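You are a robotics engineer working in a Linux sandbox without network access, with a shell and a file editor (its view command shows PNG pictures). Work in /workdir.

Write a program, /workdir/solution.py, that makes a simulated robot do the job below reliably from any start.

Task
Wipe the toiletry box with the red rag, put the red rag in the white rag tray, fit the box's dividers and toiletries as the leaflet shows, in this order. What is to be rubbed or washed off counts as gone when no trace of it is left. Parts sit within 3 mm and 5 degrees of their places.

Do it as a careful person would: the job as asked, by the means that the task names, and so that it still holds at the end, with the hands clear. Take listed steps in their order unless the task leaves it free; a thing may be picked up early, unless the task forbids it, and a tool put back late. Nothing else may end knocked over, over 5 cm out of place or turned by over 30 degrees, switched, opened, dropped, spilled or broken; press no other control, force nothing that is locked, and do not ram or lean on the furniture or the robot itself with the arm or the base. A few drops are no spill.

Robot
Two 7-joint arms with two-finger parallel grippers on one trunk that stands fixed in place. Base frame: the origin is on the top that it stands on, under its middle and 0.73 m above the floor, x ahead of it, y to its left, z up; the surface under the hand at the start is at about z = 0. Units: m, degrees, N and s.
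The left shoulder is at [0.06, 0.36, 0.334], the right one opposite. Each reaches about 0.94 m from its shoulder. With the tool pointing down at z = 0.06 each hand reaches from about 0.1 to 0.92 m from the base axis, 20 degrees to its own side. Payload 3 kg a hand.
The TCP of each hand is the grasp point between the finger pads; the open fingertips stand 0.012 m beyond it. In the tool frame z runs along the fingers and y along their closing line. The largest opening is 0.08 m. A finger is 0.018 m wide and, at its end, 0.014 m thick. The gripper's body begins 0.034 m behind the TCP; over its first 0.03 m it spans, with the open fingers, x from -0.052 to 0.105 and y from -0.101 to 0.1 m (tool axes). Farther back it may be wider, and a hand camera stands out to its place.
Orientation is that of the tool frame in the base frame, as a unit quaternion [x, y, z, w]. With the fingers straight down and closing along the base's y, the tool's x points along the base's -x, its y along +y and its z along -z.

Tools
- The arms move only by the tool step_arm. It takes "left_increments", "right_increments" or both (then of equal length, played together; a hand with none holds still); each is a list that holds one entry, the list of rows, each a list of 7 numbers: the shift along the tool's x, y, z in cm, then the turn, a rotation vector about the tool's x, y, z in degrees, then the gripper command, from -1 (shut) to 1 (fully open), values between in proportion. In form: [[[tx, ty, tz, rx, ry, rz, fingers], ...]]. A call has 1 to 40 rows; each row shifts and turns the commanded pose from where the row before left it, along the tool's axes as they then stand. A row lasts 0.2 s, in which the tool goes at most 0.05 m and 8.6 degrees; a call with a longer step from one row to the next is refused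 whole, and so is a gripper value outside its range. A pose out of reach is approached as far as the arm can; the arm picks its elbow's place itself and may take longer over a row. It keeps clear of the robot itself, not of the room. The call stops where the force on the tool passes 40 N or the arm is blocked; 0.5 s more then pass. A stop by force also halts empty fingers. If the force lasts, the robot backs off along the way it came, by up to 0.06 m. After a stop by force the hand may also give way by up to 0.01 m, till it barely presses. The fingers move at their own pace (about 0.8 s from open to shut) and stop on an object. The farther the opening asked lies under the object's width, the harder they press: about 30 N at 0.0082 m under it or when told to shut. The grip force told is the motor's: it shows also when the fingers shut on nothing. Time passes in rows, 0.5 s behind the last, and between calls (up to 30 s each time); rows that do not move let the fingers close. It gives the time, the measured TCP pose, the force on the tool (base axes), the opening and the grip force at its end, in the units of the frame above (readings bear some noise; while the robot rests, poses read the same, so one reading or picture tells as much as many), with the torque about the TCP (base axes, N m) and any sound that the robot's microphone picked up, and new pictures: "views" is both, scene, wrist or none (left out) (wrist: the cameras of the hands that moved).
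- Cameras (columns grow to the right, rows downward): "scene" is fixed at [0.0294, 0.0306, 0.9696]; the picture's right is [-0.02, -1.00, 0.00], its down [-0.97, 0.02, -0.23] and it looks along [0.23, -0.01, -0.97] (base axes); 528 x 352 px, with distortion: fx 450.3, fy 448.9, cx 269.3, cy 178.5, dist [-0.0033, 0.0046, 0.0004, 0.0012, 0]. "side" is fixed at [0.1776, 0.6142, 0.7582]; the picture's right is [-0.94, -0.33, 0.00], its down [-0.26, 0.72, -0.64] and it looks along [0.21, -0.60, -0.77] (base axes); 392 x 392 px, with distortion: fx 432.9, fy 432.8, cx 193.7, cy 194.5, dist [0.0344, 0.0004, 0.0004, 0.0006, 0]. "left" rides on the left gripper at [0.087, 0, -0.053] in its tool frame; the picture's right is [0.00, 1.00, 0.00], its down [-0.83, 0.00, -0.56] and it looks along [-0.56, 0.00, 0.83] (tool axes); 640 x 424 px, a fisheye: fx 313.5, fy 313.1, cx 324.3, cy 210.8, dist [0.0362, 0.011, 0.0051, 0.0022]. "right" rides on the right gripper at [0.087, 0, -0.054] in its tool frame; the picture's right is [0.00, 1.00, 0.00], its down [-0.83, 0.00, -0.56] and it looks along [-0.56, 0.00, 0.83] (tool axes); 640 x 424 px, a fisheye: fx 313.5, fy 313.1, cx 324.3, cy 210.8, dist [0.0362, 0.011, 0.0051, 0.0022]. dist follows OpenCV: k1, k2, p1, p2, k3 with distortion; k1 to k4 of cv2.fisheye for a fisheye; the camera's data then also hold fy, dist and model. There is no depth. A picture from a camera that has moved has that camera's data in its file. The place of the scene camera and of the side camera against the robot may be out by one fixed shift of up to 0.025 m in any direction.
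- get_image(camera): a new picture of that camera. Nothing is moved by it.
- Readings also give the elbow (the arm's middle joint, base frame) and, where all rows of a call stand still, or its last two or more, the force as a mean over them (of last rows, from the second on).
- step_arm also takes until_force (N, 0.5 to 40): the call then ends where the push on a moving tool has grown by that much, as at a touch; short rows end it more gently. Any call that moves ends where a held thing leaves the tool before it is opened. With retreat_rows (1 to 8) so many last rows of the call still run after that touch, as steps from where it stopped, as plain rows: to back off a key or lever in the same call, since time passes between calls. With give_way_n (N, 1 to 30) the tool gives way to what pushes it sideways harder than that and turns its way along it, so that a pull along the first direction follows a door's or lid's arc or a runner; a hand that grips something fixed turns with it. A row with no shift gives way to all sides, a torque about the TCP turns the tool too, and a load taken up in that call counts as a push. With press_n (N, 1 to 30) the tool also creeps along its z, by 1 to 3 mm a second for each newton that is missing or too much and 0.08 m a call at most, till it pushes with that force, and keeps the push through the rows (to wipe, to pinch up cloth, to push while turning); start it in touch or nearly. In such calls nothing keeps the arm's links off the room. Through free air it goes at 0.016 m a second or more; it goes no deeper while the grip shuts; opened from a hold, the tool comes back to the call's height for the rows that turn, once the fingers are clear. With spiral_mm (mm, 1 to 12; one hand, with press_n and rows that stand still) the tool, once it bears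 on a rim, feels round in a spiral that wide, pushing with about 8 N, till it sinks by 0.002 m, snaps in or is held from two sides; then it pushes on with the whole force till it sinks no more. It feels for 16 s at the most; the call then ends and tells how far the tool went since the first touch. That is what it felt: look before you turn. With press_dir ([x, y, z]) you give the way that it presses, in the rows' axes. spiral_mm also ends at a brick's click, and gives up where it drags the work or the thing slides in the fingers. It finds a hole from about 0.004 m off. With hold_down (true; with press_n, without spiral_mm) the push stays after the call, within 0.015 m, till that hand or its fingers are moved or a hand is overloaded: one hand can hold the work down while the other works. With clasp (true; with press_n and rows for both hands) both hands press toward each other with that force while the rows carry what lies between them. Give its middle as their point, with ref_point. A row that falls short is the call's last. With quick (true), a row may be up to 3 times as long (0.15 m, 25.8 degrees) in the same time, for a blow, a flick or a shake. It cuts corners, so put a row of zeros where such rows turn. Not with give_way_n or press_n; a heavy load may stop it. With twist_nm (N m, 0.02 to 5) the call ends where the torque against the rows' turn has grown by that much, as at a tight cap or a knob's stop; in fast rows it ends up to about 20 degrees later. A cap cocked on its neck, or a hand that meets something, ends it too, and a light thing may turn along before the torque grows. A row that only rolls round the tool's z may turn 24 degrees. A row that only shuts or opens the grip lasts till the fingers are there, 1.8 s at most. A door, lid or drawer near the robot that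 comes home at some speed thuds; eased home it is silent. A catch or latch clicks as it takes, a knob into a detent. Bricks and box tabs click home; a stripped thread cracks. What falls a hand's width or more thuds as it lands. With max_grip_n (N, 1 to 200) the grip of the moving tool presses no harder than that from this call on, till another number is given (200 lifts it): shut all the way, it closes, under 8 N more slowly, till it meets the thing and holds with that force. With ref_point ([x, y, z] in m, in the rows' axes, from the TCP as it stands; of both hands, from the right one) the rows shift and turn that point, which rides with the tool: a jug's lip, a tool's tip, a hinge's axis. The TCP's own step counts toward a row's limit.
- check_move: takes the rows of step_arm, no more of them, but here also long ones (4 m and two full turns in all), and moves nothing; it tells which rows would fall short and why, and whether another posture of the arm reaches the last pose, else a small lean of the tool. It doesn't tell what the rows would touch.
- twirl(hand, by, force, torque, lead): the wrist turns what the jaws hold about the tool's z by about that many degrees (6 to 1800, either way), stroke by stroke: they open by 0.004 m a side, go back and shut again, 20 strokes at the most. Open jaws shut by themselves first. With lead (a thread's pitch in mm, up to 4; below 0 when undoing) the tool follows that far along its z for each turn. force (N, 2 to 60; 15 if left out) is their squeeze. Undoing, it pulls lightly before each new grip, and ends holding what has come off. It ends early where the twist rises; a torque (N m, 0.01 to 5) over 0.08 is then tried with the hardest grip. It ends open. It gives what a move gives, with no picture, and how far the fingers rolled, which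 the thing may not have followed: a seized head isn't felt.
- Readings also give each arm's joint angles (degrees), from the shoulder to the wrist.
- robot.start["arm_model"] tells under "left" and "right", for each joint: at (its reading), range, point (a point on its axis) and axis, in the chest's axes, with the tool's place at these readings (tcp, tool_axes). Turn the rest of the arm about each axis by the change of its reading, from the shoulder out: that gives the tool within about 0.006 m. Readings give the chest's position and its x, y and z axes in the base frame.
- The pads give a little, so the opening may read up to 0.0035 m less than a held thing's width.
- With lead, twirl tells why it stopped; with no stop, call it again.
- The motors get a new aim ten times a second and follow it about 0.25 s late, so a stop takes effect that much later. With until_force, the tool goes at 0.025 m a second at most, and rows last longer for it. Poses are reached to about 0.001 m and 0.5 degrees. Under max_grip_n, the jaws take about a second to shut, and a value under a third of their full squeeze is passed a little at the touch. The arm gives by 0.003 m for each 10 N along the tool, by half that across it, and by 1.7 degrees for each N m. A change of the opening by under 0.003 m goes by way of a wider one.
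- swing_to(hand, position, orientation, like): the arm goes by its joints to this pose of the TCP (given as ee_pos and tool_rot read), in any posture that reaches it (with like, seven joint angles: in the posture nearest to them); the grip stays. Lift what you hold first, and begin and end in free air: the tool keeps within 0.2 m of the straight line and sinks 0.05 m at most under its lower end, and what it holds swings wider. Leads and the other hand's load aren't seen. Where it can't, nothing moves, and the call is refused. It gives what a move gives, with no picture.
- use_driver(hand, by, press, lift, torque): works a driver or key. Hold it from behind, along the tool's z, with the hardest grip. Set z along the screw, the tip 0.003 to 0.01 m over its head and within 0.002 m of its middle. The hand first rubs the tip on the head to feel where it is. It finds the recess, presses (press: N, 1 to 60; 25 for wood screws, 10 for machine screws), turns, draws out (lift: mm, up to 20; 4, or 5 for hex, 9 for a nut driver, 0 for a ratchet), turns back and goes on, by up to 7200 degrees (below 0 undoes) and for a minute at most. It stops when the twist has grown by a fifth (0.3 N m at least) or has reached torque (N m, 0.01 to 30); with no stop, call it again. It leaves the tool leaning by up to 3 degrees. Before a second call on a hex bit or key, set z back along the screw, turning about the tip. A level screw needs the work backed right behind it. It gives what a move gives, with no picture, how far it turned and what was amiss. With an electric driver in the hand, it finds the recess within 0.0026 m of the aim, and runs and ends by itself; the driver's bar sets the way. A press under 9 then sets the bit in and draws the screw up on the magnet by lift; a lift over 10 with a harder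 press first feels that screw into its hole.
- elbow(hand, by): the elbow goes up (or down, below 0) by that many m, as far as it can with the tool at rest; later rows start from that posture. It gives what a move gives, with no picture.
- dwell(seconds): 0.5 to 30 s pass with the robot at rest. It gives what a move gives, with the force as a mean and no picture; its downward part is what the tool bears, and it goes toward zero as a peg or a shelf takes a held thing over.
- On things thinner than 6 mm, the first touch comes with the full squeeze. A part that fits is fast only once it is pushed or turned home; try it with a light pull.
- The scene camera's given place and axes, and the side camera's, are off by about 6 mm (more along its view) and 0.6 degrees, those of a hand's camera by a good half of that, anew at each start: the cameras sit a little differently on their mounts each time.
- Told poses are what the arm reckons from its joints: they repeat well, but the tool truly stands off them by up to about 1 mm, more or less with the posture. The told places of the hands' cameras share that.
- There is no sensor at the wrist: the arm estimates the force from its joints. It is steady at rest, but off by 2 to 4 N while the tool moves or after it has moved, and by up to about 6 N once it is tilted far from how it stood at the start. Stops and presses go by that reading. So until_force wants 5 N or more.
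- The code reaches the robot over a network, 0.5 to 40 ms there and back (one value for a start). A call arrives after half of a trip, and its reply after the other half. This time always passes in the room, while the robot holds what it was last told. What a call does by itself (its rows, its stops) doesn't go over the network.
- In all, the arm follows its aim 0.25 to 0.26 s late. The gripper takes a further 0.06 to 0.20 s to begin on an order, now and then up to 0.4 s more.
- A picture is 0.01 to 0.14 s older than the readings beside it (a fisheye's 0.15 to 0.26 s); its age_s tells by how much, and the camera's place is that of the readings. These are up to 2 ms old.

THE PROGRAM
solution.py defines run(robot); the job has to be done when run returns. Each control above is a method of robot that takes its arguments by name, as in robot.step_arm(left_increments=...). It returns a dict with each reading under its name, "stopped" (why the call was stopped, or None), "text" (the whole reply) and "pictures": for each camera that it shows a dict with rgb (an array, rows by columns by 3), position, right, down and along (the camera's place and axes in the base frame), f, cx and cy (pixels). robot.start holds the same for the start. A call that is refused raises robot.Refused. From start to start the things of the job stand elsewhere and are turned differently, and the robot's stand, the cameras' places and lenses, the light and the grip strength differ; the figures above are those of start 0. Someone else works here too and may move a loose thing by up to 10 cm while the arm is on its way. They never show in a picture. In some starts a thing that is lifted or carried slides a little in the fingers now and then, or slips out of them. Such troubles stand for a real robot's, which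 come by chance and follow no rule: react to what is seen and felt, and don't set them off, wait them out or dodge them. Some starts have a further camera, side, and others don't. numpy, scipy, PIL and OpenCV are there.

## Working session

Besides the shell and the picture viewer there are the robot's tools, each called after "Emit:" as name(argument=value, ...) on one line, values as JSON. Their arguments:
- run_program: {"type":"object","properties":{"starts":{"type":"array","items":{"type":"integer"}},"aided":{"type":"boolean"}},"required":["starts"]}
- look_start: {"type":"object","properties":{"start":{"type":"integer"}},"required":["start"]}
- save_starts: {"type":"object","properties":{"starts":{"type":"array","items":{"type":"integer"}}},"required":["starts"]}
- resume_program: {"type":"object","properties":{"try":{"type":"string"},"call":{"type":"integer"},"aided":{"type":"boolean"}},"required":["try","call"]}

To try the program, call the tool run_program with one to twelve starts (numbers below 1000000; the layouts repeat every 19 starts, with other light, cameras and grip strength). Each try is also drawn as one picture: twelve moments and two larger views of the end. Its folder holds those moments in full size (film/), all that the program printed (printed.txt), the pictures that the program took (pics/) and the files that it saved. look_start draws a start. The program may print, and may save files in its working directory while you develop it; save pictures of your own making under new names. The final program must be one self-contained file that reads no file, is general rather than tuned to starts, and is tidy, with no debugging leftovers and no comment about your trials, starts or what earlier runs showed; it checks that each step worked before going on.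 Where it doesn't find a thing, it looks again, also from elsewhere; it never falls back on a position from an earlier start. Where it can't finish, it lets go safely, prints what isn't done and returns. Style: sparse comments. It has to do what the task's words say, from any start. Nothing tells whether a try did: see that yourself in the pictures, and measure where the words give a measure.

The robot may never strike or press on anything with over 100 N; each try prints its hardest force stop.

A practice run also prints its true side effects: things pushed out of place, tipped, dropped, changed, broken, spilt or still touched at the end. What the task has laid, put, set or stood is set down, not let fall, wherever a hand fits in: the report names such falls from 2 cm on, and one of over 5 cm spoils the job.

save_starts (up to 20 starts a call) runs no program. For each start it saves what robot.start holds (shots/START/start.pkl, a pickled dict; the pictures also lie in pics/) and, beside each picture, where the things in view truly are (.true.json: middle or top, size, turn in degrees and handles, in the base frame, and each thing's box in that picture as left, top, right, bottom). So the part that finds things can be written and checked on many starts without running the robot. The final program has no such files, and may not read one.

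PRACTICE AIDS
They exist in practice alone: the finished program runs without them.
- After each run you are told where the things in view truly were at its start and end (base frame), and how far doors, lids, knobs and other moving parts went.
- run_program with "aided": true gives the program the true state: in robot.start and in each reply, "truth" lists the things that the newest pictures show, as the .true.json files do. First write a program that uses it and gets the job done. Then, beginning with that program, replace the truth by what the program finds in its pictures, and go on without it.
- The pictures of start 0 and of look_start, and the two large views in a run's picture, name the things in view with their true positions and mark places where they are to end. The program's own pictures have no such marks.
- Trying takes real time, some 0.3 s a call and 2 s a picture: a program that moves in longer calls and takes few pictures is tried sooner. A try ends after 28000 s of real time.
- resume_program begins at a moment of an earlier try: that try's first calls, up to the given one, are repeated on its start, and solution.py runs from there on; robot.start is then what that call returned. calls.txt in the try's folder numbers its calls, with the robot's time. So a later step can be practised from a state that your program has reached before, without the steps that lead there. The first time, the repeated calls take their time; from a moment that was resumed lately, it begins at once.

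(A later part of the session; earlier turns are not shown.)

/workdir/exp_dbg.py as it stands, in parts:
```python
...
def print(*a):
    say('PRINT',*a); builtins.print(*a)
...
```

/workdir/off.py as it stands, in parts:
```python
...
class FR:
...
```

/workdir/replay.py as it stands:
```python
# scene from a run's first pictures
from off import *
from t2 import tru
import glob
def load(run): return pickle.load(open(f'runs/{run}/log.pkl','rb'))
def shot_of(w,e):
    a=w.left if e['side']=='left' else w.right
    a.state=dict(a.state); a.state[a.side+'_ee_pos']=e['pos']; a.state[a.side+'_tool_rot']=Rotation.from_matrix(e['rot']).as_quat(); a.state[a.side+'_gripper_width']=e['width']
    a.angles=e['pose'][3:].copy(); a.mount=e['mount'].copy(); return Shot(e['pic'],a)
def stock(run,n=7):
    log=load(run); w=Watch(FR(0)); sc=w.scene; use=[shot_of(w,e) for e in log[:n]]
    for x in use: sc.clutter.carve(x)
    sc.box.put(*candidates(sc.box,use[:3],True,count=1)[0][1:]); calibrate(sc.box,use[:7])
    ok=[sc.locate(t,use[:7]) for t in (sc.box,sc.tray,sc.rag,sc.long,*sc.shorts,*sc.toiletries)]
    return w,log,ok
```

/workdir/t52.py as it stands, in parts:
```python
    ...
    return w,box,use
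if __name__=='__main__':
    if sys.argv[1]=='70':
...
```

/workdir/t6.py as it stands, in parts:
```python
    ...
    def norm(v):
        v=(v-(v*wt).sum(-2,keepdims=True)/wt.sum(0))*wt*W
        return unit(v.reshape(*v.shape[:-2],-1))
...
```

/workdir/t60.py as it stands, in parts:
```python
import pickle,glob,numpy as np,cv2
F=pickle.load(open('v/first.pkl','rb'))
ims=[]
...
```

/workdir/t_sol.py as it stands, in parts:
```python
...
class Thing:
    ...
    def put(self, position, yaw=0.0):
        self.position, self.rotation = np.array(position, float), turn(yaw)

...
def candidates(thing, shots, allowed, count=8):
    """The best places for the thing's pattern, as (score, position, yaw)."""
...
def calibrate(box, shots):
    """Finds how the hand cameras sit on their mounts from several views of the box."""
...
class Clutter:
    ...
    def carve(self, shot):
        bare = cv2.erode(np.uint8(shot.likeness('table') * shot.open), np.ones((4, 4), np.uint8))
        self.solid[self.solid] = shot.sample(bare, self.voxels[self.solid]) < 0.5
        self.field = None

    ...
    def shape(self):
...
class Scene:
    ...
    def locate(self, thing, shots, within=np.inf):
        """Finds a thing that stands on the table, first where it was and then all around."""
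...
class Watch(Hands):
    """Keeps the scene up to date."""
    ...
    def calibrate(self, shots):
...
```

```bash
cd /workdir && cat src/e_things.py
```

```text
def line(a, b, count):
    return np.array(a, float) + np.outer((np.arange(count) + 0.5) / count, np.subtract(b, a))


def ring(radius, count=24):
    a = np.linspace(0, 2 * np.pi, count, endpoint=False)
    return radius * np.stack([np.cos(a), np.sin(a), 0 * a], -1)


def frame_of(half_x, half_y, pitch=0.003):
    return shell([-half_x, -half_y], [half_x, half_y], pitch)


def edge(a, b, inward, count, channel='grey'):
    """Samples of a straight edge: points, tangents, ways to the bright side, channel."""
    return line(a, b, count), np.tile(unit(np.subtract(b, a)), (count, 1)), np.tile(inward, (count, 1)), channel


def cylinder_outline(eye, radius, low, high, channel, ends=(True, True)):
    out = ring(1, 36)
    facing = out @ eye > radius
    edges = []
    for wanted, height, arc in zip(ends, (low, high), (facing == (eye[2] > low), facing != (eye[2] > high))):
        if wanted:
            edges.append((out[arc] * radius + Z * height, np.cross(Z, out[arc]), -out[arc], channel))
    away = np.hypot(*eye[:2])
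    if away > 2 * radius:
        for side in (-1, 1):
            n = turn(side * np.degrees(np.arccos(radius / away))) @ [*eye[:2] / away, 0]
            edges.append(edge(n * radius + Z * low, n * radius + Z * high, -n, int((high - low) / 0.0025), channel))
    return edges


def border(eye, radius, height, inward, channel):
    """The near half of a line that runs round a cylinder."""
    out = ring(1, 36)
    out = out[out @ unit(eye * [1, 1, 0]) > 0.35]
    return out * radius + Z * height, np.cross(Z, out), np.tile(inward, (len(out), 1)), channel


def block_outline(eye, low, high, channel, margin=0.003):
    ends, edges = np.array([low, high]), []
    for along, a, b in ((0, 1, 2), (1, 2, 0), (2, 0, 1)):
        for i, j in product((0, 1), repeat=2):
            corner, inward = np.zeros(3), np.zeros(3)
            corner[[a, b]], inward[[a, b]] = (ends[i, a], ends[j, b]), (1 - 2 * i, 1 - 2 * j)
            facing = (eye - corner) * inward < 0
            first, last = (corner + np.eye(3)[along] * (ends[k, along] + margin * (1 - 2 * k)) for k in (0, 1))
            if facing[a] != facing[b]:
                edges.append(edge(first, last, unit(inward), int(2.4 * np.sqrt(1000 * (last - first).max())), channel))
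    return edges


def hoops(radius, *heights):
    return np.vstack([ring(radius, 6) + Z * height for height in heights])


def column(half, low, high):
    return [-half, -half, low], [half, half, high]


# The pose is the hand's, in the frame of the thing.
Grip = namedtuple('Grip', 'pose width merit')


class Thing:
    """A rigid thing with its origin under its middle.

    Blocks are (low corner, high corner); holds are (twist, height, offset toward the camera, width, merit).
    """
    PITCHES, PITCH_COST = (0, 10, -10, 20, -20, 32, 44, 58, 72), 0.08
    # How far it may come to hang lower if it slides in the fingers.
    SAG = 0.035
    is_round = in_holder = False
    foot = drop = 0.0
    yaws = [0]
    least_score = 0.5
    symmetry = 15
    # Turns about its middle that its colours do not tell apart.
    lookalikes = [np.eye(3)]

    def __init__(self, name):
        self.name, self.position, self.rotation = name, None, np.eye(3)

    def put(self, position, yaw=0.0):
        self.position, self.rotation = np.array(position, float), turn(yaw)

    @property
    def place(self):
        return self.position, self.rotation

    @property
    def yaw(self):
        return heading(self.rotation[:, 0])

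    @property
    def upright(self):
        return bool(self.rotation[2, 2] > 0.995)

    @property
    def middle(self):
        return Z * self.blocks[-1][1][2] / 2

    @property
    def bearing(self):
        """The way that it points when it lies."""
        return heading(self.rotation @ (self.spine[-1] - self.spine[0]))

    @property
    def spine(self):
        return line(Z * 0.01, Z * (self.blocks[0][1][2] - 0.01), 3)

    @property
    def top(self):
        return self.world(self.surface)[:, 2].max()

    @cached_property
    def surface(self):
        if self.is_round:
            return np.vstack([tube(high[0], low[2], high[2], 0.01) for low, high in self.blocks])
        return np.vstack([shell(low, high, 0.01) for low, high in self.blocks])

    @cached_property
    def pieces(self):
        """Groups of points that bound it piece by piece, for when it lies aslant."""
        return [self.surface[abs(self.surface[:, 2] - z) < self.height / 5]
                for z in np.array([0.15, 0.5, 0.85]) * self.height]

    def world(self, points):
        return self.position + np.asarray(points) @ self.rotation.T

    def local(self, points):
        return (points - self.position) @ self.rotation

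    def prisms(self):
        if not self.upright:
            return [bounding_prism(self.world(piece)) for piece in self.pieces]
        parts = []
        for low, high in np.array(self.blocks):
            half, top = (high - low) / 2, self.position[2] + high[2]
            size = (0, 0, top, half[0]) if self.is_round else (half[0], half[1], top)
            parts.append(prism(self.world((low + high) / 2), self.yaw, *size))
        return parts

    def with_room(self, grips):
        """Those of the grips that keep the hand's body off the thing."""
        return [g for g in grips if solid_gap((self.surface - g.pose[:3]) @ axes(g.pose), HAND_PARTS).min() > 0.001]

    @cached_property
    def grips(self):
        """The ways to take it where it stands."""
        own = [prism([0, 0], 0, *((0, 0, high[2], high[0]) if self.is_round else high)) for _, high in self.blocks]
        grips = [Grip(pose_at(turn(twist) @ [-offset, 0, height], twist, pitch), width,
                      merit - self.PITCH_COST * abs(pitch - 8) - 0.6 * max(pitch - 44, 0))
                 for twist, height, offset, width, merit in self.holds for pitch in self.PITCHES]
        return [g for g in grips if distance(carried(g.pose, HAND_BODY), own).min() > 0.0015]

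    @cached_property
    def odd_grips(self):
        """The ways to take it from any side."""
        return self.with_room([Grip(pose_at(Z * height, 0, pitch), self.width, -60 * abs(height - 0.55 * self.height))
                               for height in np.linspace(0.014, self.holds[0][1], 6)
                               for pitch in np.outer((1, -1), (10, 25, 40, 48, 65, 90, 110, 132)).flat])

    def fallen_grips(self):
        return self.odd_grips

    def marks(self, eye):
        """Spots that tell one end from the other: bright ones, dark ones, their channel and their surface's normal."""
        return []

    def turned(self, poses):
        """The poses, each in all the turns about the upright axis that leave the thing's shape the same."""
        return np.stack([moved(poses, OWN_FRAME, (0 * Z, turn(k))) for k in range(0, 360, self.symmetry)], 1)

    def hides(self, points, eye):
        blocks, start = np.array(self.blocks), self.local(points)[:, None]
        ray = self.local(eye) - start
        ray = np.where(abs(ray) < 1e-9, 1e-9, ray)
        a, b = (blocks[:, 0] + 2e-4 - start) / ray, (blocks[:, 1] - 2e-4 - start) / ray
        enter, leave = np.minimum(a, b).max(-1), np.maximum(a, b).min(-1)
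        return ((enter < leave) & (leave > 0) & (enter < 1)).any(1)


class Box(Thing):
    """x runs along the box and +y points at its tall wall."""
    L, W, INNER_L, INNER_W, SLOT_END = 0.115, 0.075, 0.103, 0.063, 0.066
    FLOOR, RIM, TALL, SLOT_X, SLOT_HALF = 0.006, 0.05, 0.08, 0.03435, 0.0036
    blocks = [([-L, -W, 0], [L, -INNER_W, RIM]), ([-L, INNER_W, 0], [L, W, RIM]), ([-L, SLOT_END, 0], [L, W, TALL]),
              ([-L, -W, 0], [-INNER_L, W, RIM]), ([INNER_L, -W, 0], [L, W, RIM])]
    yaws = range(0, 360, 3)
    symmetry = 360
    least_score = 0.28

    @property
    def footprint(self):
        return prism(self.position, self.yaw, self.L, self.W, 1)

    def pattern(self):
        low_rim = frame_of(0.109, 0.069)
        beside = np.vstack([frame_of(0.123, 0.083), frame_of(0.095, 0.055)])
        return [('plywood', self.RIM, low_rim[low_rim[:, 1] < 0.055], 0.7),
                ('plywood', self.RIM, beside[beside[:, 1] < 0.04], -0.6),
                ('plywood', self.TALL, line([-0.113, 0.0705], [0.113, 0.0705], 70), 0.3),
                ('plywood', self.TALL, line([-0.113, 0.083], [0.113, 0.083], 70), -0.2)]

    def edges(self, eye, fine):
        L, W, l, w, wall, rim, tall = self.L, self.W, self.INNER_L, self.INNER_W, self.SLOT_END, self.RIM, self.TALL
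        floor, slot, half = self.FLOOR, self.SLOT_X, self.SLOT_HALF
        edges = [edge([-L, -W, rim], [L, -W, rim], Y, 36), edge([-L, W, tall], [L, W, tall], -Y, 30),
                 edge([-L, wall, tall], [L, wall, tall], Y, 30)]
        edges += [edge([s * L, -W, rim], [s * L, w, rim], -s * X, 24) for s in (-1, 1)]
        for a, b in ((0.003 - l, -slot - 0.006), (0.006 - slot, slot - 0.006), (slot + 0.006, l - 0.003)):
            edges.append(edge([a, -w, rim], [b, -w, rim], -Y, 8))
            if fine:
                edges.append(edge([a, wall, rim], [b, wall, rim], -Y, 6))
                edges += [edge([a, s * w, floor], [b, s * w, floor], -s * Y, 4) for s in (-1, 1)]
        for s, t in ((-1, -1), (-1, 1), (1, -1), (1, 1)):
            edges.append(edge([s * l, t * 0.006, rim], [s * l, t * 0.06, rim], s * X, 8))
            if fine:
                edges.append(edge([s * l, t * 0.007, floor], [s * l, t * 0.06, floor], -s * X, 4))
                if t * (eye[1] - t * half) > -0.004:
                    edges.append(edge([s * l, t * half, floor + 0.004], [s * l, t * half, rim - 0.003], t * Y, 5))
                for u in (-1, 1):
                    x = t * slot + u * half
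                    if u * (eye[0] - x) > -0.004:
                        edges.append(edge([x, s * w, floor + 0.004], [x, s * w, rim - 0.003], u * X, 5))
        return edges


class Divider(Thing):
    HEIGHT, HALF = 0.044, 0.003
    in_holder, foot = True, 0.008
    yaws = range(0, 180, 3)
    least_score = 0.3
    symmetry = 180
    width, height = 2 * HALF, HEIGHT
    PITCHES, PITCH_COST, SAG = Thing.PITCHES[:7], 0.3, 0.07
    lookalikes = [np.eye(3), about(X, 180)]
    holds = [(0, height, offset, 0.006, merit - 400 * abs(offset))
             for height, merit in ((0.029, 0), (0.033, -4), (0.038, -14), (0.042, -25))
             for offset in (0, 0.014, -0.014, 0.03, -0.03)]

    def __init__(self, name, length):
        super().__init__(name)
        self.reach, self.is_short = length / 2, length < 0.17
        self.tries = self.slides = 0
        self.drop = 0.0 if self.is_short else 0.01
        self.blocks = [([-self.reach, -self.HALF, 0], [self.reach, self.HALF, self.HEIGHT])]
        self.notches = [(0, 0.033)] if self.is_short else [(-Box.SLOT_X, 0.011), (Box.SLOT_X, 0.011)]

    @property
    def stations(self):
        return np.linspace(-1, 1, 9) * (self.reach - 0.011)

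    @property
    def spine(self):
        return line(self.middle - X * self.reach, self.middle + X * self.reach, 5)

    @cached_property
    def pieces(self):
        x, z = np.linspace(-self.reach, self.reach, 4), np.linspace(0, self.HEIGHT, 5)
        return [list(product(x[i:i + 2], (-self.HALF, self.HALF), z[j:j + 2])) for i, j in np.ndindex(3, 4)]

    @cached_property
    def odd_grips(self):
        grips = [Grip(pose_at([x, 0, height], 0, pitch), self.width, -150 * abs(x) - 0.05 * abs(wrap(pitch, 180)))
                 for x, height, pitch in product(self.stations, (0.015, 0.029), (0, 25, -25, 45, 135, 180, 205))]
        grips += [Grip(pose_at([x, side * 0.004, self.HEIGHT / 2], 0, 0, -90 * side), self.HEIGHT, 0)
                  for x, side in product(self.stations, (-1, 1))]
        return self.with_room(grips)

    def lie_flat(self):
        middle = self.world(self.middle) * [1, 1, 0] + Z * self.HALF
        self.rotation = turn(self.yaw) @ about(X, np.copysign(90, self.rotation[2, 1]))
        self.position = middle - self.rotation @ self.middle

    def fallen_grips(self):
        """If it lies fairly flat, it can be taken by its long edges with the very fingertips."""
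        grips = []
        for x in self.stations if abs(self.rotation[2, 1]) > 0.8 else []:
            section = self.world([[x, y, z] for y in (-self.HALF, self.HALF) for z in (0, self.HEIGHT)])
            lowest = section[:, 2].min() * (section[:, 2].min() > 0.004)
            for twist, pitch, under in product((0, 180), (0, 20, -20), (0.005, -0.0015 * (lowest > 0))):
                pose = pose_at(section.mean(0), self.yaw + twist, pitch)
                pose[2] = max(lowest - under, 0.0005) + tip_depth(pose)
                grips.append(Grip(moved(pose, self.place, OWN_FRAME), self.HEIGHT, 400 * under - 0.3 * abs(pitch)))
        return self.odd_grips + self.with_room(grips)

    def colours(self):
        def face(half_x, half_z, pitch):
            return np.insert(frame_of(self.reach + half_x, half_z, pitch), 1, 0, 1) + self.middle

        return [[(name, face(-0.006, 0.015, 0.018), 1), (name, face(0.007, 0.03, 0.02), -0.7),
                 (name, face(0.012, 0.01, 1), -0.3)] for name in ('veneer', 'shaded veneer')]

    def outline(self, eye):
        if abs(self.rotation[2, 2]) < 0.96:
            return block_outline(eye, *self.blocks[0], 'any')
        r, h, z = self.reach, self.HALF, self.HEIGHT * (self.rotation[2, 2] > 0)
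        return [e for s in (-1, 1) for e in (edge([0.002 - r, s * h, z], [r - 0.002, s * h, z], -s * Y, 32),
                                             edge([s * r, -h / 2, z], [s * r, h / 2, z], -s * X, 6))]

    def marks(self, eye):
        side, marks = np.sign(eye[1]), []
        for x, z in self.notches:
            end = np.sign(z - self.HEIGHT / 2)
            face = line([x, side * self.HALF, z - 0.008], [x, side * self.HALF, z + 0.008], 8)
            mouth = line([x, -0.002, z + 0.011 * end], [x, 0.002, z + 0.011 * end], 8)
            marks += [(np.vstack([notch + 0.008 * X, notch - 0.008 * X]), notch, 'grey', normal)
                      for notch, normal in ((face, side * Y), (mouth, end * Z))]
        return marks

    def pattern(self):
        def strip(a, b, y=0.0):
            return line([a, y], [b, y], int((b - a) / 0.002))

        wood, top, r = 'plywood' if self.in_holder else 'shaded plywood', self.foot + self.HEIGHT, self.reach
        return [(wood, top, strip(-r, r), 0.6),
                (wood, top, np.vstack([strip(-r, 0.02 - r), strip(r - 0.02, r)]), 0.4),
                (wood, top, np.vstack([strip(-r, r, 0.01), strip(-r, r, -0.01)]), -0.7),
                (wood, top, np.vstack([strip(-r - 0.025, -r - 0.004), strip(r + 0.004, r + 0.025)]), -0.8)]

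    def edges(self, eye, fine):
        r, h, top = self.reach, self.HALF, self.HEIGHT
        # From close by, the hand's shadow can make it darker than what lies behind it.
        close = eye[2] < top + 0.14
        sense, edges = 'any' if close else 'grey', []
        for s in (-1, 1):
            edges += [edge([s * 0.006, t * h, top], [s * (r - 0.002), t * h, top], -t * Y, 16, sense) for t in (-1, 1)]
            edges.append(edge([s * r, -h / 2, top], [s * r, h / 2, top], -s * X, 4, sense))
            if self.is_short and (close or fine) and s * eye[0] > -0.02:
                edges.append(edge([s * 0.0036, -h / 2, top], [s * 0.0036, h / 2, top], s * X, 3))
            if close and s * eye[0] > r + 0.008 and abs(eye[1]) < h:
                edges += [edge([s * r, t * h, 0.002], [s * r, t * h, top - 0.002], -t * Y, 6, sense) for t in (-1, 1)]
                edges.append(edge([s * r, -h / 2, 0], [s * r, h / 2, 0], Z, 4, sense))
        return edges


class Balm(Thing):
    is_round, width, height = True, 0.046, 0.068
    blocks = [column(0.023, 0, 0.068)]
    holds = [(0, 0.0605, 0, 0.046, 0), (0, 0.064, 0, 0.046, -1.5)]
    lookalikes = [np.eye(3), about(X, 180)]

    def pattern(self):
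        disc = np.vstack([ring(0.018), ring(0.01, 12)])
        return [('orange', 0.068, disc, 0.6), ('orange', 0.048, disc, 0.4), ('orange', 0.068, ring(0.031), -0.5)]

    def edges(self, eye, fine):
        return (cylinder_outline(eye, 0.0227, 0.054, 0.0665, 'orange', (False, True))
                + cylinder_outline(eye, 0.0221, 0.0438, 0.047, 'orange', (True, False)))

    def colours(self):
        return [[('orange', hoops(0.013, 0.05, 0.062), 0.8), ('orange', hoops(0.013, 0.004), 0.3),
                 ('orange', hoops(0.008, 0.025), -0.3), ('orange', hoops(0.035, 0.056), -0.3),
                 ('orange', hoops(0.008, -0.012, 0.08), -0.3)]]

    def marks(self, eye):
        near = unit(eye * [1, 1, 0])
        arc = 0.0222 * turn(np.arange(-40, 41, 10)) @ near
        return [(arc + Z * 0.05, arc + Z * 0.018, 'orange', near)]

    def outline(self, eye):
        return [*cylinder_outline(eye, 0.0227, 0.05, 0.0665, 'orange', (False, True)),
                *cylinder_outline(eye, 0.0221, 0.001, 0.0095, 'orange', (True, False)),
                *cylinder_outline(eye, 0.0222, 0.013, 0.04, 'grey', (False, False)),
                border(eye, 0.0222, 0.0438, Z, 'orange'), border(eye, 0.0222, 0.01, -Z, 'orange')]


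class Lotion(Thing):
    is_round, width, height = True, 0.038, 0.11
    blocks = [column(0.019, 0, 0.086), column(0.011, 0.086, 0.11)]
    holds = [(0, 0.078, 0, 0.038, 0), (0, 0.081, 0, 0.038, -1.5), (0, 0.104, 0, 0.022, -12)]

    def pattern(self):
        return [('green', 0.074, ring(0.0155), 0.65), ('white', 0.11, ring(0.006, 12), 0.35),
                ('green', 0.074, ring(0.03), -0.3)]

    def edges(self, eye, fine):
        return (cylinder_outline(eye, 0.0107, 0.0915, 0.109, 'white')
                + cylinder_outline(eye, 0.0185, 0.059, 0.08, 'green'))

    def colours(self):
        return [[('green', hoops(0.01, 0.066, 0.08), 0.6), ('green', hoops(0.01, 0.007), 0.35),
                 ('white', hoops(0.008, 0.028, 0.044), 0.15), ('white', hoops(0.003, 0.102), 0.15),
                 ('green', hoops(0.03, 0.007, 0.072), -0.3), ('green', hoops(0.006, -0.012, 0.036, 0.106), -0.4)]]

    def outline(self, eye):
        return [*cylinder_outline(eye, 0.0107, 0.094, 0.109, 'white', (False, True)),
                *cylinder_outline(eye, 0.0185, 0.059, 0.08, 'green', (False, False)),
                *cylinder_outline(eye, 0.0187, 0.018, 0.054, 'white', (False, False)),
                *cylinder_outline(eye, 0.0182, 0.0005, 0.0145, 'green', (True, False)),
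                border(eye, 0.0187, 0.0575, -Z, 'white'), border(eye, 0.0187, 0.0155, Z, 'white')]


class Toner(Thing):
    width, height = 0.035, 0.138
    blocks = [column(0.0175, 0, 0.1045), column(0.0105, 0.1045, 0.118), column(0.0077, 0.118, 0.138)]
    holds = [(0, 0.088, -0.0055, 0.035, 0), (0, 0.1055, 0, 0.035, -5),
             *((twist, 0.088, -0.005, 0.035, -22) for twist in (-28, -15, 15, 28)),
             *((twist, 0.1195, 0, 0.021, -10) for twist in range(0, 90, 9))]
    PITCHES = (*Thing.PITCHES, -15)
    yaws = range(0, 90, 15)
    symmetry = 90
    lookalikes = [turn(0), turn(30), turn(60)]

    def pattern(self):
        return [('pink', 0.1, frame_of(0.014, 0.014), 0.45), ('pink', 0.06, frame_of(0.015, 0.015), 0.3),
                ('white', 0.136, ring(0.004, 8), 0.25), ('pink', 0.1, frame_of(0.023, 0.023), -0.3)]

    def edges(self, eye, fine):
        half, top = 0.0171, 0.102
        edges = cylinder_outline(eye, 0.0072, 0.125, 0.1375, 'white', (False, True))
        for n in ring(1, 4):
            t = np.cross(Z, n)
            if (n @ eye > half) != (eye[2] > top):
                edges.append(edge(n * half - t * 0.013 + Z * top, n * half + t * 0.013 + Z * top, -n, 10, 'pink'))
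            if (n @ eye > half) != (t @ eye > half):
                corner = (n + t) * 0.01635
                edges.append(edge(corner + Z * 0.045, corner + Z * 0.098, -unit(n + t), 10, 'pink'))
        return edges

    def colours(self):
        return [[('pink', hoops(0.01, 0.008, 0.038, 0.066, 0.096), 0.9), ('white', hoops(0.003, 0.113, 0.13), 0.25),
                 ('pink', hoops(0.032, 0.02, 0.085), -0.3), ('pink', hoops(0.006, -0.013, 0.122), -0.3)]]

    def outline(self, eye):
        return (block_outline(eye, *column(0.0166, 0.0008, 0.1035), 'pink', 0.004)
                + cylinder_outline(eye, 0.0072, 0.125, 0.1375, 'white', (False, True)))


class Tray(Thing):
    L, W, RIM = 0.09, 0.07, 0.025
    blocks = [([-L, -W, 0], [L, W, 0.004]), ([-L, -W, 0], [L, 0.006 - W, RIM]), ([-L, W - 0.006, 0], [L, W, RIM]),
              ([-L, -W, 0], [0.006 - L, W, RIM]), ([L - 0.006, -W, 0], [L, W, RIM])]
    yaws = range(0, 180, 3)
    symmetry = 180
    least_score = 0.45

    def pattern(self):
        return [('white', 0.022, frame_of(0.083, 0.063), 0.6), ('white', 0.01, frame_of(0.07, 0.05), 0.1),
                ('white', 0.022, frame_of(0.098, 0.078), -0.3), ('table', 0.022, frame_of(0.098, 0.078), 0.3)]

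    def edges(self, eye, fine):
        x, y, z = self.L, self.W, self.RIM
        return [e for s in (-1, 1) for e in (edge([-0.07, s * y, z], [0.07, s * y, z], -s * Y, 16, 'white'),
                                             edge([s * x, -0.05, z], [s * x, 0.05, z], -s * X, 12, 'white'))]
```

```bash
cd /workdir && cat > t61.py <<'EOF'
from replay import *
import sys,time
F=pickle.load(open('v/first.pkl','rb'))
rng=np.random.default_rng(0)
def lin(x): x=x/255; return np.where(x<.04045,x/12.92,((x+.055)/1.055)**2.4)
def enc(x): x=np.clip(x,0,1); return 255*np.where(x<.0031308,x*12.92,1.055*x**(1/2.4)-.055)
P={'none':lambda x:x,
 'warm':lambda x:enc(lin(x)*[1.8,1,.75]),'cold':lambda x:enc(lin(x)*[.6,1,1.6]),
 'green':lambda x:enc(lin(x)*[.7,1.1,.7]),'magenta':lambda x:enc(lin(x)*[1.35,.9,1.35]),
 'dark':lambda x:enc(lin(x)*.35)+rng.normal(size=x.shape)*1.5,'bright':lambda x:enc(lin(x)*2.0),
 'blur':lambda x:cv2.GaussianBlur(x,(0,0),1.2),'noise':lambda x:x+rng.normal(size=x.shape)*5,
 'pale':lambda x:x*.75+.25*x.mean(2,keepdims=True),'vivid':lambda x:x*1.3-.3*x.mean(2,keepdims=True)}
def perturb(e,p):
    e=dict(e); e['pic']=dict(e['pic']); e['pic']['rgb']=np.uint8(np.clip(P[p](e['pic']['rgb'].astype(np.float32)),0,255).round()); return e
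def st(log,p):
    w=Watch(FR(0)); sc=w.scene; use=[shot_of(w,perturb(e,p)) for e in log]
    for x in use: sc.clutter.carve(x)
    c=candidates(sc.box,use[:3],True,count=1)
    if not c: return None,'no box',0
    sc.box.put(*c[0][1:]); ag=calibrate(sc.box,use)[-4:]
    T=(sc.box,sc.tray,sc.rag,sc.long,*sc.shorts,*sc.toiletries)
    ok=[sc.locate(t,use) for t in T]
    return [t.position if k else None for t,k in zip(T,ok)],'box %.2f ag %.2f %.2f'%(c[0][0],min(ag),np.mean(ag)),sc.clutter.shape().sum()
if __name__=='__main__':
  for s in map(int,sys.argv[2:]):
    base,t,n0=st(F[s][1],'none'); print(s,'none',t,[i for i,p in enumerate(base) if p is None],n0,flush=True)
    for p in (list(P)[1:] if sys.argv[1]=='all' else [x for x in sys.argv[1].split(',') if x]):
        r,t,n=st(F[s][1],p)
        if r and r[4] is not None and r[5] is not None and np.linalg.norm(r[4]-base[4])>.01: r[4],r[5]=r[5],r[4]
        print('  ',p.ljust(8),t,r and ' '.join('  --' if a is None else '%4.1f'%(np.linalg.norm(a-b)*1e3) for a,b in zip(r,base)),'clutter %.2f'%(n/n0),flush=True)
EOF
python -c "import off" ; (time python t61.py '' 80 > v/a.txt 2>&1; python t61.py all 61 >> v/a.txt 2>&1) & (sleep 3; python t61.py all 79 > v/b.txt 2>&1); wait; cat v/a.txt v/b.txt
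```

```text
80 none box 0.85 ag 0.00 0.00 [] 54843
61 none box 0.87 ag 0.87 0.90 [] 58511
   warm     box 0.80 ag 0.86 0.90  0.0  0.1  0.4  0.0  0.1  0.0  0.4  0.0  0.1 clutter 0.98
   cold     box 0.87 ag 0.87 0.90  0.0  0.0  0.2  0.0  0.0  0.0  0.1  0.1  0.1 clutter 1.01
   green    box 0.87 ag 0.87 0.90  0.0  0.0  0.3  0.0  0.0  0.0  0.1  0.0  0.0 clutter 1.02
   magenta  box 0.87 ag 0.86 0.90  0.0  0.0  0.3  0.0  0.0  0.0  0.1  0.0  0.1 clutter 1.01
   dark     box 0.87 ag 0.86 0.90  0.0  0.0  0.1  0.0  0.0  0.0  0.2  0.1  0.1 clutter 1.02
   bright   box 0.77 ag 0.86 0.90  0.0  0.3  0.2  0.0  0.1  0.0  0.6  0.0  0.5 clutter 1.00
   blur     box 0.85 ag 0.82 0.87  0.1  0.7  0.3  0.2  0.2  0.2  0.3  0.3  0.2 clutter 1.01
   noise    box 0.87 ag 0.85 0.89  0.0  0.1  0.2  0.0  0.0  0.0  0.3  0.2  0.4 clutter 1.04
   pale     box 0.83 ag 0.86 0.90  0.0  0.0  0.4  0.0  0.0  0.0  0.0  0.0  0.1 clutter 0.99
   vivid    box 0.70 ag 0.87 0.90  0.0  0.0  0.8  0.0  0.0  0.0  0.0  0.1  0.0 clutter 1.03
79 none box 0.84 ag 0.92 0.93 [] 64708
   warm     box 0.84 ag 0.92 0.93  0.0  0.0  0.3  0.0  0.0  0.0  0.1  0.0  0.1 clutter 0.99
   cold     box 0.83 ag 0.92 0.92  0.0  0.0  0.4  0.0  0.0  0.0  0.1  0.1  0.0 clutter 0.99
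   green    box 0.84 ag 0.92 0.93  0.0  0.0  0.3  0.0  0.0  0.0  0.0  0.1  0.1 clutter 1.00
   magenta  box 0.84 ag 0.92 0.92  0.0  0.0  0.2  0.0  0.0  0.0  0.0  0.1  0.0 clutter 1.00
   dark     box 0.83 ag 0.92 0.93  0.0  0.0  0.3  0.0  0.0  0.0  0.1  0.3  0.1 clutter 1.01
   bright   box 0.84 ag 0.92 0.92  0.0  0.1  0.4  0.1  0.0  0.0  0.3  0.3  0.2 clutter 1.00
   blur     box 0.82 ag 0.88 0.90  0.1  0.5  0.3  0.2  0.3  0.2  0.2  0.2  0.3 clutter 1.00
   noise    box 0.84 ag 0.91 0.93  0.0  0.0  0.0  0.0  0.1  0.0  0.1  0.8  0.1 clutter 1.03
   pale     box 0.82 ag 0.92 0.92  0.0  0.0  0.4  0.0  0.0  0.0  0.0  0.2  0.0 clutter 0.99
   vivid    box 0.52 ag 0.92 0.93  0.0  0.0  1.0  0.0  0.0  0.0  0.0  0.3  0.1 clutter 1.02
real	0m15.006s
user	0m14.749s
sys	0m0.268s
```

```bash
cd /workdir && cat src/c_space.py src/h_hands.py src/j_wipe.py
```

```text
def shell(low, high, pitch):
    """Points on the faces of a block."""
    lines = [np.linspace(a, b, int(np.ceil((b - a) / pitch)) + 1) for a, b in zip(low, high)]
    grid = np.stack(np.meshgrid(*lines), -1).reshape(-1, len(low))
    return grid[(np.isclose(grid, low) | np.isclose(grid, high)).any(1)]


def tube(radius, low, high, pitch):
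    around = np.linspace(0, 2 * np.pi, int(2 * np.pi * radius / pitch) + 1, endpoint=False)
    a, z = np.meshgrid(around, np.linspace(low, high, int((high - low) / pitch) + 2))
    return np.stack([radius * np.cos(a), radius * np.sin(a), z], -1).reshape(-1, 3)


HAND_PARTS = [
    shell([-0.022, -0.104, -0.06], [0.022, 0.104, -0.035], 0.015),
    shell([-0.031, -0.104, -0.11], [0.031, 0.104, -0.06], 0.025),
    shell([-0.053, -0.019, -0.083], [-0.029, 0.019, -0.046], 0.015),
    shell([0.075, -0.018, -0.09], [0.113, 0.018, -0.049], 0.015),
    shell([0.03, -0.015, -0.097], [0.075, 0.015, -0.066], 0.016),
    shell([-0.03, -0.095, -0.155], [0.03, 0.095, -0.13], 0.04),
    tube(0.05, -0.16, -0.11, 0.03),
    tube(0.065, -0.3, -0.19, 0.045),
]
HAND_BODY = np.vstack(HAND_PARTS)


def finger_points(opening):
    w = opening / 2
    finger = np.vstack([shell([-0.009, w, -0.008], [0.009, w + 0.014, 0.012], 0.007),
                        shell([-0.01, w + 0.004, -0.022], [0.01, w + 0.021, -0.009], 0.01),
                        shell([-0.011, w + 0.004, -0.035], [0.011, w + 0.026, -0.023], 0.012)])
    return np.vstack([finger, finger * [1, -1, 1]])


def tip_depth(pose):
    return -(finger_points(0) @ axes(pose)[2]).min()


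def carried(poses, points):
    poses = np.atleast_2d(poses)
    return poses[:, None, :3] + points @ axes(poses).transpose(0, 2, 1)


def solid_gap(points, parts):
    """How far at least each point is from the blocks that bound the parts."""
    return np.min([np.maximum(part.min(0) - points, points - part.max(0)).max(-1) for part in parts], 0)


def hand_gap(pose, opening, other_pose, other_opening):
    """How near a hand comes to the other one, as that draws back along its fingers."""
    way = np.array([backed(other_pose, by) for by in (0, 0.02, 0.045, 0.08)])
    points = carried(way, np.vstack([HAND_BODY, finger_points(other_opening)]))
    return solid_gap((points - pose[:3]) @ axes(pose), [*HAND_PARTS, *np.split(finger_points(opening), 2)]).min()


def prism(centre, yaw, half_x, half_y, top, radius=0.0):
    return centre[0], centre[1], yaw, half_x, half_y, top, radius


def bounding_prism(points):
    centre, (a, b), yaw = cv2.minAreaRect(np.float32(points[:, :2]))
    return prism(centre, yaw, a / 2, b / 2, points[:, 2].max())


def distance(points, prisms, most=0.04):
    """Signed distance from each point to the nearest of some upright prisms, up to a limit."""
    flat = points.reshape(-1, 3)
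    best = np.full(len(flat), float(most))
    for x, y, yaw, half_x, half_y, top, radius in prisms:
        bound = abs(turn(yaw)[:2, :2]) @ [half_x, half_y] + radius + most
        near = np.flatnonzero((flat[:, 2] < top + most) & (abs(flat[:, 0] - x) < bound[0])
                              & (abs(flat[:, 1] - y) < bound[1]))
        local = abs((flat[near, :2] - [x, y]) @ turn(yaw)[:2, :2])
        a, b, up = local[:, 0] - half_x, local[:, 1] - half_y, flat[near, 2] - top
        side = np.hypot(np.maximum(a, 0), np.maximum(b, 0)) + np.minimum(np.maximum(a, b), 0) - radius
        gap = np.hypot(np.maximum(side, 0), np.maximum(up, 0)) + np.minimum(np.maximum(side, up), 0)
        best[near] = np.minimum(best[near], gap)
    return best.reshape(points.shape[:-1])


# The wall behind the table, the trunk and the feet of the arms.
FIXTURES = [prism([1.178, 0], 0, 0.5, 2, 2), prism([0, 0], 0, 0, 0, 0.035, 0.053),
            prism([-0.01, 0], 0, 0.075, 0.031, 0.098), prism([-0.018, 0], 0, 0, 0, 2, 0.018),
            *(prism([0.02, y], 0, 0.04, 0, top, radius) for y in (-0.36, 0.36)
              for top, radius in ((0.1, 0.076), (0.42, 0.066))),
            *(prism([0, y], 0, 0.09, 0.097, 0.03) for y in (-0.36, 0.36))]

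class Trouble(Exception):
    """A step went wrong in a way that another try may mend."""


def camera_at(point, yaw, pitch):
    pose = pose_at(point, yaw, pitch)
    return shifted(pose, -axes(pose) @ CAMERA)


def at_height(pose, z):
    return shifted(pose, Z * (z - pose[..., 2:3]))


class Hands:
    """Moves the arms clear of the scene, and looks at it."""
    PARK = {'left': pose_at([0.38, 0.5, 0.36], 10, 15), 'right': pose_at([0.34, -0.58, 0.36], -25, 15)}

    def __init__(self, robot):
        self.robot, self.scene = robot, Scene()
        self.left, self.right = self.arms = Arm(robot, 'left'), Arm(robot, 'right')
        self.active = self.pointing = self.dropped = None

    def other(self, arm):
        return self.left if arm is self.right else self.right

    def holder(self):
        return next((arm for arm in self.arms if arm.load), None)

    def handiest(self, point):
        return min(self.arms, key=lambda arm: abs(np.linalg.norm(point[:2] - arm.shoulder[:2]) - 0.48)
                   + bool(arm.load))

    def snap(self, arm):
        shot = Shot(self.robot.get_image(camera=arm.side)['pictures'][arm.side], arm)
        self.scene.clutter.carve(shot)
        return shot

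    def rating(self, arm, poses, opening, skip=(), rise=0.09, least=0.003):
        """Above zero for poses that the arm can take and leave upward; more is better."""
        margin = np.minimum(arm.joints(poses)[1], arm.joints(shifted(poses, Z * rise))[1])
        margin[arm.was_refused(poses)] = -1
        gap = np.full(len(poses), -1.0)
        if (margin > 0).any():
            gap[margin > 0] = self.scene.clearance(poses[margin > 0], opening, skip)
        return np.where(gap > least, 4 * np.sqrt(1000 * gap.clip(0, 0.015)) + 2 * np.sqrt(margin.clip(0, 16)), -1000)

    def room(self, arm, poses):
        gap = self.scene.clearance(poses, max(arm.opening, arm.width), [arm.load])
        if arm.load is self.scene.rag:
            gap = np.minimum(gap, self.scene.gap(poses[:, None, :3] + Rag.HANGING).min(1))
        elif arm.load:
            points = (arm.load.world(arm.load.surface) - arm.position) @ arm.rotation
            gap = np.minimum(gap, self.scene.gap(carried(poses, points) - Z * arm.load.SAG, [arm.load]).min(1))
        return gap

    def is_cramped(self, arm, pose):
        return pose[2] < 0.3 and np.linalg.norm((pose[:3] - self.other(arm).shoulder)[:2]) < 0.2

    def make_way(self, arm, goal):
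        """Parks the other arm. It points inward for a goal beside its shoulder, which is narrowest from the front."""
        other = self.other(arm)
        if self.pointing is arm:
            self.pointing = None
        if not self.is_cramped(arm, goal):
            if self.pointing and not arm.load:
                self.park(other)
        elif not (self.pointing or other.load):
            if self.reaches(other, pose_at([0.555, 0.13 * other.sign, 0.42], -25 * other.sign, 10)):
                other.lift_elbow()
                self.active, self.pointing = None, other
        if self.active is other:
            self.park(other)

    def porch(self, arm, pose):
        """Beside the other arm's shoulder there is no way up, so there the hand comes and goes sideways."""
        if self.is_cramped(arm, pose):
            way = np.linspace(pose, shifted(pose, [0, 0.13 * arm.sign, 0.025]), 8)
            room = self.room(arm, way)
            if room.min() > min(room[0], 0.008) - 0.003:
                return [way[-1]]
        return []

    def route(self, arm, goal, beyond):
        lead, tail = self.porch(arm, arm.pose), [*self.porch(arm, goal), goal]
        start, end = [arm.pose, *lead][-1], tail[0]
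        need = min(0.016, *self.room(arm, shifted(np.array([start, end]), Z * 0.4)) - 0.001)
        slack = min(0, *arm.joints([start, end])[1]) - 1
        hub = np.array([0.36, 0.02 * arm.sign])
        for turns in ([], [0.5], [0, 1]):
            refusals = 0
            for height in np.arange(min(start[2], end[2]), 0.44, 0.02):
                a, b = at_height(start, max(height, start[2])), at_height(end, max(height, end[2]))
                across = [a, *(np.r_[hub, (a + share * (b - a))[2:]] for share in turns), b]
                if self.room(arm, np.vstack([a, between(across, 0.02, 10)])).min() < need:
                    continue
                if arm.joints(between([start, *across, end], 0.03, 15))[1].min() < slack:
                    continue
                if arm.can_follow([*lead, *across, *tail, shifted(goal, Z * beyond)]):
                    return [*lead, *across, *tail]
                refusals += 1
                if refusals == 3:
                    break

    def reaches(self, arm, goal, above=0.0):
        """Goes up, across and down to so far above the goal, if there is a way to the goal itself."""
        self.make_way(arm, goal)
        self.active = arm
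        goal = arm.unwound(goal)
        way = self.route(arm, shifted(goal, Z * above), -above)
        if way:
            self.run(arm, *way, step=0.025 if arm.load else 0.04, rest=1)
            if np.linalg.norm(arm.position - way[-1][:3]) < 0.01:
                return True
        arm.refused.append(goal)
        return False

    def go(self, arm, goal):
        if not self.reaches(arm, goal):
            raise Trouble('no clear way for the arm')

    def run(self, arm, *way, **options):
        """Moves with the load in mind, and tells whether a touch ended the move."""
        load = arm.load if isinstance(arm.load, Thing) else None
        if load:
            position, rotation = (load.position - arm.position) @ arm.rotation, arm.rotation.T @ load.rotation
        stopped = arm.move(*way, **options)
        if load:
            load.position, load.rotation = arm.position + arm.rotation @ position, arm.rotation @ rotation
        self.check_load(arm)
        if stopped and 'until_force' not in options and 'press_n' not in options:
            raise Trouble(stopped)
        return bool(stopped)

    def check_load(self, arm):
        if arm.load and arm.width < (0.001 if arm.load is self.scene.rag else 0.0025):
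            self.dropped, arm.load = arm.load, None
            self.dropped.position = arm.position * [1, 1, 0]
            raise Trouble(f'the {self.dropped.name} slipped out')

    def lower(self, arm, pose, force=10):
        """Goes down to the pose until something resists, and tells how far above it that was."""
        for _ in range(3):
            height = arm.position[2]
            if not self.run(arm, pose, until_force=force) or arm.position[2] > height - 0.003:
                break
            if arm.position[2] < pose[2] + 0.004:
                break
        return arm.position[2] - pose[2]

    def back_off(self):
        """Takes the working hand straight up, with its load if it has one."""
        arm = self.active
        if arm and arm.position[2] < 0.19:
            if not arm.load and arm.opening < arm.width - 0.001:
                arm.set_fingers(arm.width + 0.014)
            with suppress(Trouble):
                self.run(arm, at_height(arm.pose, 0.2), step=0.015)

    def park(self, arm):
        self.go(arm, self.PARK[arm.side])
        if arm.twist > 25 and not arm.load:
            arm.lift_elbow()
        self.active = None

    def untwist(self):
        if self.active and self.active.twist > 50:
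            with suppress(Trouble):
                self.park(self.active)

    def look_at(self, arm, point, height, yaw=None):
        """A picture from above the point, with the hand turned to about that yaw, if the arm gets there."""
        yaw = arm.angles[0] if yaw is None else yaw
        arm.opening = arm.opening if arm.load else 0.08
        poses, costs = [], []
        for pitch in (34, 22, 10):
            for turned in range(-180, 180, 15):
                for rise in (0, 0.05):
                    back = turn(yaw + turned) @ X * (height - point[2]) * np.tan(np.radians(34 - pitch)) * 0.6
                    poses.append(camera_at([*(point - back)[:2], height + rise], yaw + turned, pitch))
                    costs.append(0.12 * abs(turned) + 0.3 * (34 - pitch) + 60 * rise)
        poses = arm.unwound(poses)
        ratings = self.rating(arm, poses, 0.08, [arm.load], rise=0)
        ratings[self.room(arm, poses) < 0.02] = -1000
        for _ in range(6):
            ratings[arm.was_refused(poses)] = -1000
            k = np.argmax(ratings - costs)
            if ratings[k] > 0 and self.reaches(arm, poses[k]):
                return self.snap(arm)

    def view(self, arm, point, yaw=None):
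        shot = self.look_at(arm, point, 0.3, yaw)
        if not shot and not self.other(arm).load:
            shot = self.look_at(self.other(arm), point, 0.3)
        return shot or self.look_at(arm, 0.75 * point + [0.08, 0, 0], 0.38) or self.snap(arm)



class Wiping:
    OPENING, PRESS, LEVEL = 0.064, 5.5, 0.023

    def __init__(self, watch, mover):
        self.watch, self.mover, self.scene = watch, mover, watch.scene

    def best(self, arm, poses, costs, opening, skip=(), rise=0.16):
        poses = arm.unwound(poses)
        ratings = self.watch.rating(arm, poses, opening, [self.scene.rag, *skip], rise) - costs
        return poses[ratings.argmax()], ratings.max()

    def pinch_pose(self, arm):
        rag = self.scene.rag
        merits = rag.depth - 0.6 * np.linalg.norm(rag.cells - rag.position, axis=1)
        for _ in range(8):
            point = rag.cells[merits.argmax()]
            poses = np.array([pose_at(point + Z * 0.023, yaw, pitch)
                              for yaw in range(0, 360, 15) for pitch in (0, 12, 22, 32)])
            pose, rating = self.best(arm, poses, 0.15 * abs(poses[:, 4] - 12), self.OPENING)
            if rating > -500:
                break
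            merits[np.linalg.norm(rag.cells - point, axis=1) < 0.013] = -1
        return pose, rating - 200 * np.linalg.norm(point - rag.position)

    def laying_pose(self, arm):
        tray = self.scene.tray
        poses = np.array([pose_at(tray.position + Z * 0.032, tray.yaw + yaw, pitch, roll) for yaw in range(0, 360, 15)
                          for pitch in (0, 15, 30) for roll in (0, -20, 20)])
        costs = 0.1 * poses[:, 4] + 0.15 * abs(poses[:, 5]) + 0.1 * abs(wrap(poses[:, 3] - tray.yaw, 180))
        return self.best(arm, poses, costs, 0.04)

    def strokes(self, arm, skip=()):
        """The rating and the poses of a round: twice to both ends of each lane, as far as there is room."""
        box, best = self.scene.box, (-1000, None)
        # How far out, and how much the outer end of the palm is raised.
        ends = (0.062, 0), (0.056, 0), (0.06, 10), (0.06, 20), (0.05, 0), (0.05, 20), (0.043, 0), (0.043, 20)
        for side, pitch, lanes in ((1, 10, (0, -0.02, 0.02)), (-1, 0, (0, -0.02, 0.012))):
            def pose(x, y, roll=0):
                lift = 0.014 * abs(np.sin(np.radians(roll)))
                return pose_at(box.world([x, y, self.LEVEL + lift]), box.yaw - 90 * side, pitch, roll * side)

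            rating = self.watch.rating(arm, arm.unwound([pose(0, 0)]), 0.004, [box, *skip], 0.14)[0]
            way = []
            for y in lanes:
                way.append(pose(0, y))
                for sign in (1, -1):
                    poses = arm.unwound([pose(sign * x, y, sign * roll) for x, roll in ends])
                    free = self.watch.rating(arm, poses, 0.004, [box, *skip], 0, 0.0025) > 0
                    rating -= free.argmax() if free.any() else 1000
                    x, roll = sign * np.array(ends[free.argmax()])
                    way += [pose(x, y, roll), pose(0.55 * x, y, 0.55 * roll), pose(x, y, roll), pose(0, y)]
            if rating > best[0]:
                best = rating, arm.unwound(way + way[:1])
        return best

    def choose_arm(self):
        def rating(arm, skip=()):
            return min(self.pinch_pose(arm)[1], self.laying_pose(arm)[1]) + self.strokes(arm, skip)[0]

        self.mover.clear_way(lambda skip: max(rating(arm, skip) for arm in self.watch.arms) > -500, self.scene.box)
        return max(self.watch.arms, key=lambda arm: rating(arm) + 2 * arm.sign)

    def take_rag(self, arm):
        watch, rag = self.watch, self.scene.rag
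        watch.find(arm, rag, self.pinch_pose(arm)[0][3])
        pose, rating = self.pinch_pose(arm)
        if rating < -500:
            raise Trouble('the rag is out of reach')
        arm.opening = self.OPENING
        watch.go(arm, at_height(pose, 0.045))
        watch.run(arm, at_height(arm.pose, 0.004), until_force=6)
        arm.opening = 0.0
        for _ in range(2):
            if not arm.rest(7, press_n=4, press_dir=arm.downward):
                break
        watch.run(arm, at_height(arm.pose, 0.17), step=0.02, rest=1)
        if arm.width < 0.0012:
            raise Trouble('the fingers did not get the rag')
        arm.load = rag

    def rub(self, arm):
        watch = self.watch
        rating, way = self.strokes(arm)
        if rating < -500:
            self.stow()
            raise Trouble('no room for wiping')
        watch.go(arm, at_height(way[0], 0.16))
        if watch.lower(arm, at_height(arm.pose, 0.04)) > 0.004:
            raise Trouble('the hand met something above the floor of the box')
        watch.run(arm, at_height(arm.pose, 0.014), until_force=6)
        for part in np.array_split(way, 4):
            watch.run(arm, *shifted(part, Z * (arm.position[2] - self.LEVEL)), step=0.02, press_n=self.PRESS,
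                      press_dir=arm.downward)
        watch.run(arm, at_height(arm.pose, 0.17), step=0.025)

    def dust_left(self, arm):
        """The most dust in any part of the floor, as a share of what was there at first."""
        box = self.scene.box
        for turned in (90, -90, 0):
            shot = self.watch.find(arm, box, box.yaw + turned)
            if shot and shot.sees(box.world(DUSTY_FLOOR)).all():
                before, now = self.scene.dust, speckle(box, shot)
                return ((before * now).sum((1, 3)) / (before * before).sum((1, 3))).max()
        raise Trouble('the floor of the box cannot be seen')

    def wipe(self):
        watch = self.watch
        arm = watch.holder() or self.choose_arm()
        if not arm.load:
            self.take_rag(arm)
            watch.find(watch.other(arm), self.scene.box)
        # A round after the last one that shows dust takes off what is too faint to see.
        was_clean = False
        for rounds in range(7):
            if was_clean and self.strokes(arm)[0] < -500:
                return
            self.rub(arm)
            clean = self.dust_left(watch.other(arm)) < 0.2 + 0.02 * rounds
            if clean and was_clean:
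                return
            was_clean = clean
        raise Failure('dust is left in the box')

    def is_stowed(self, arm):
        scene = self.scene
        shot = self.watch.find(arm, scene.tray, scene.tray.yaw + 90)
        if not (shot and scene.locate(scene.rag, [shot])):
            self.watch.search(scene.rag)
        return (abs(scene.tray.local(scene.rag.cells)[:, :2]) < [Tray.L, Tray.W]).all(1).mean() > 0.99

    def stow(self):
        watch, scene = self.watch, self.scene
        arm = watch.holder()
        if not arm:
            arm = max(watch.arms, key=lambda a: min(self.pinch_pose(a)[1], self.laying_pose(a)[1]))
            self.take_rag(arm)
        watch.find(watch.other(arm), scene.tray)
        pose, rating = self.laying_pose(arm)
        if rating < -500:
            raise Trouble('the rag tray is out of reach')
        watch.go(arm, at_height(pose, 0.14))
        watch.lower(arm, at_height(pose, 0.03))
        arm.load = None
        arm.set_fingers(0.04)
        watch.run(arm, at_height(arm.pose, 0.15), step=0.02)
        if not self.is_stowed(arm):
            raise Trouble('the rag is not wholly in its tray')
```

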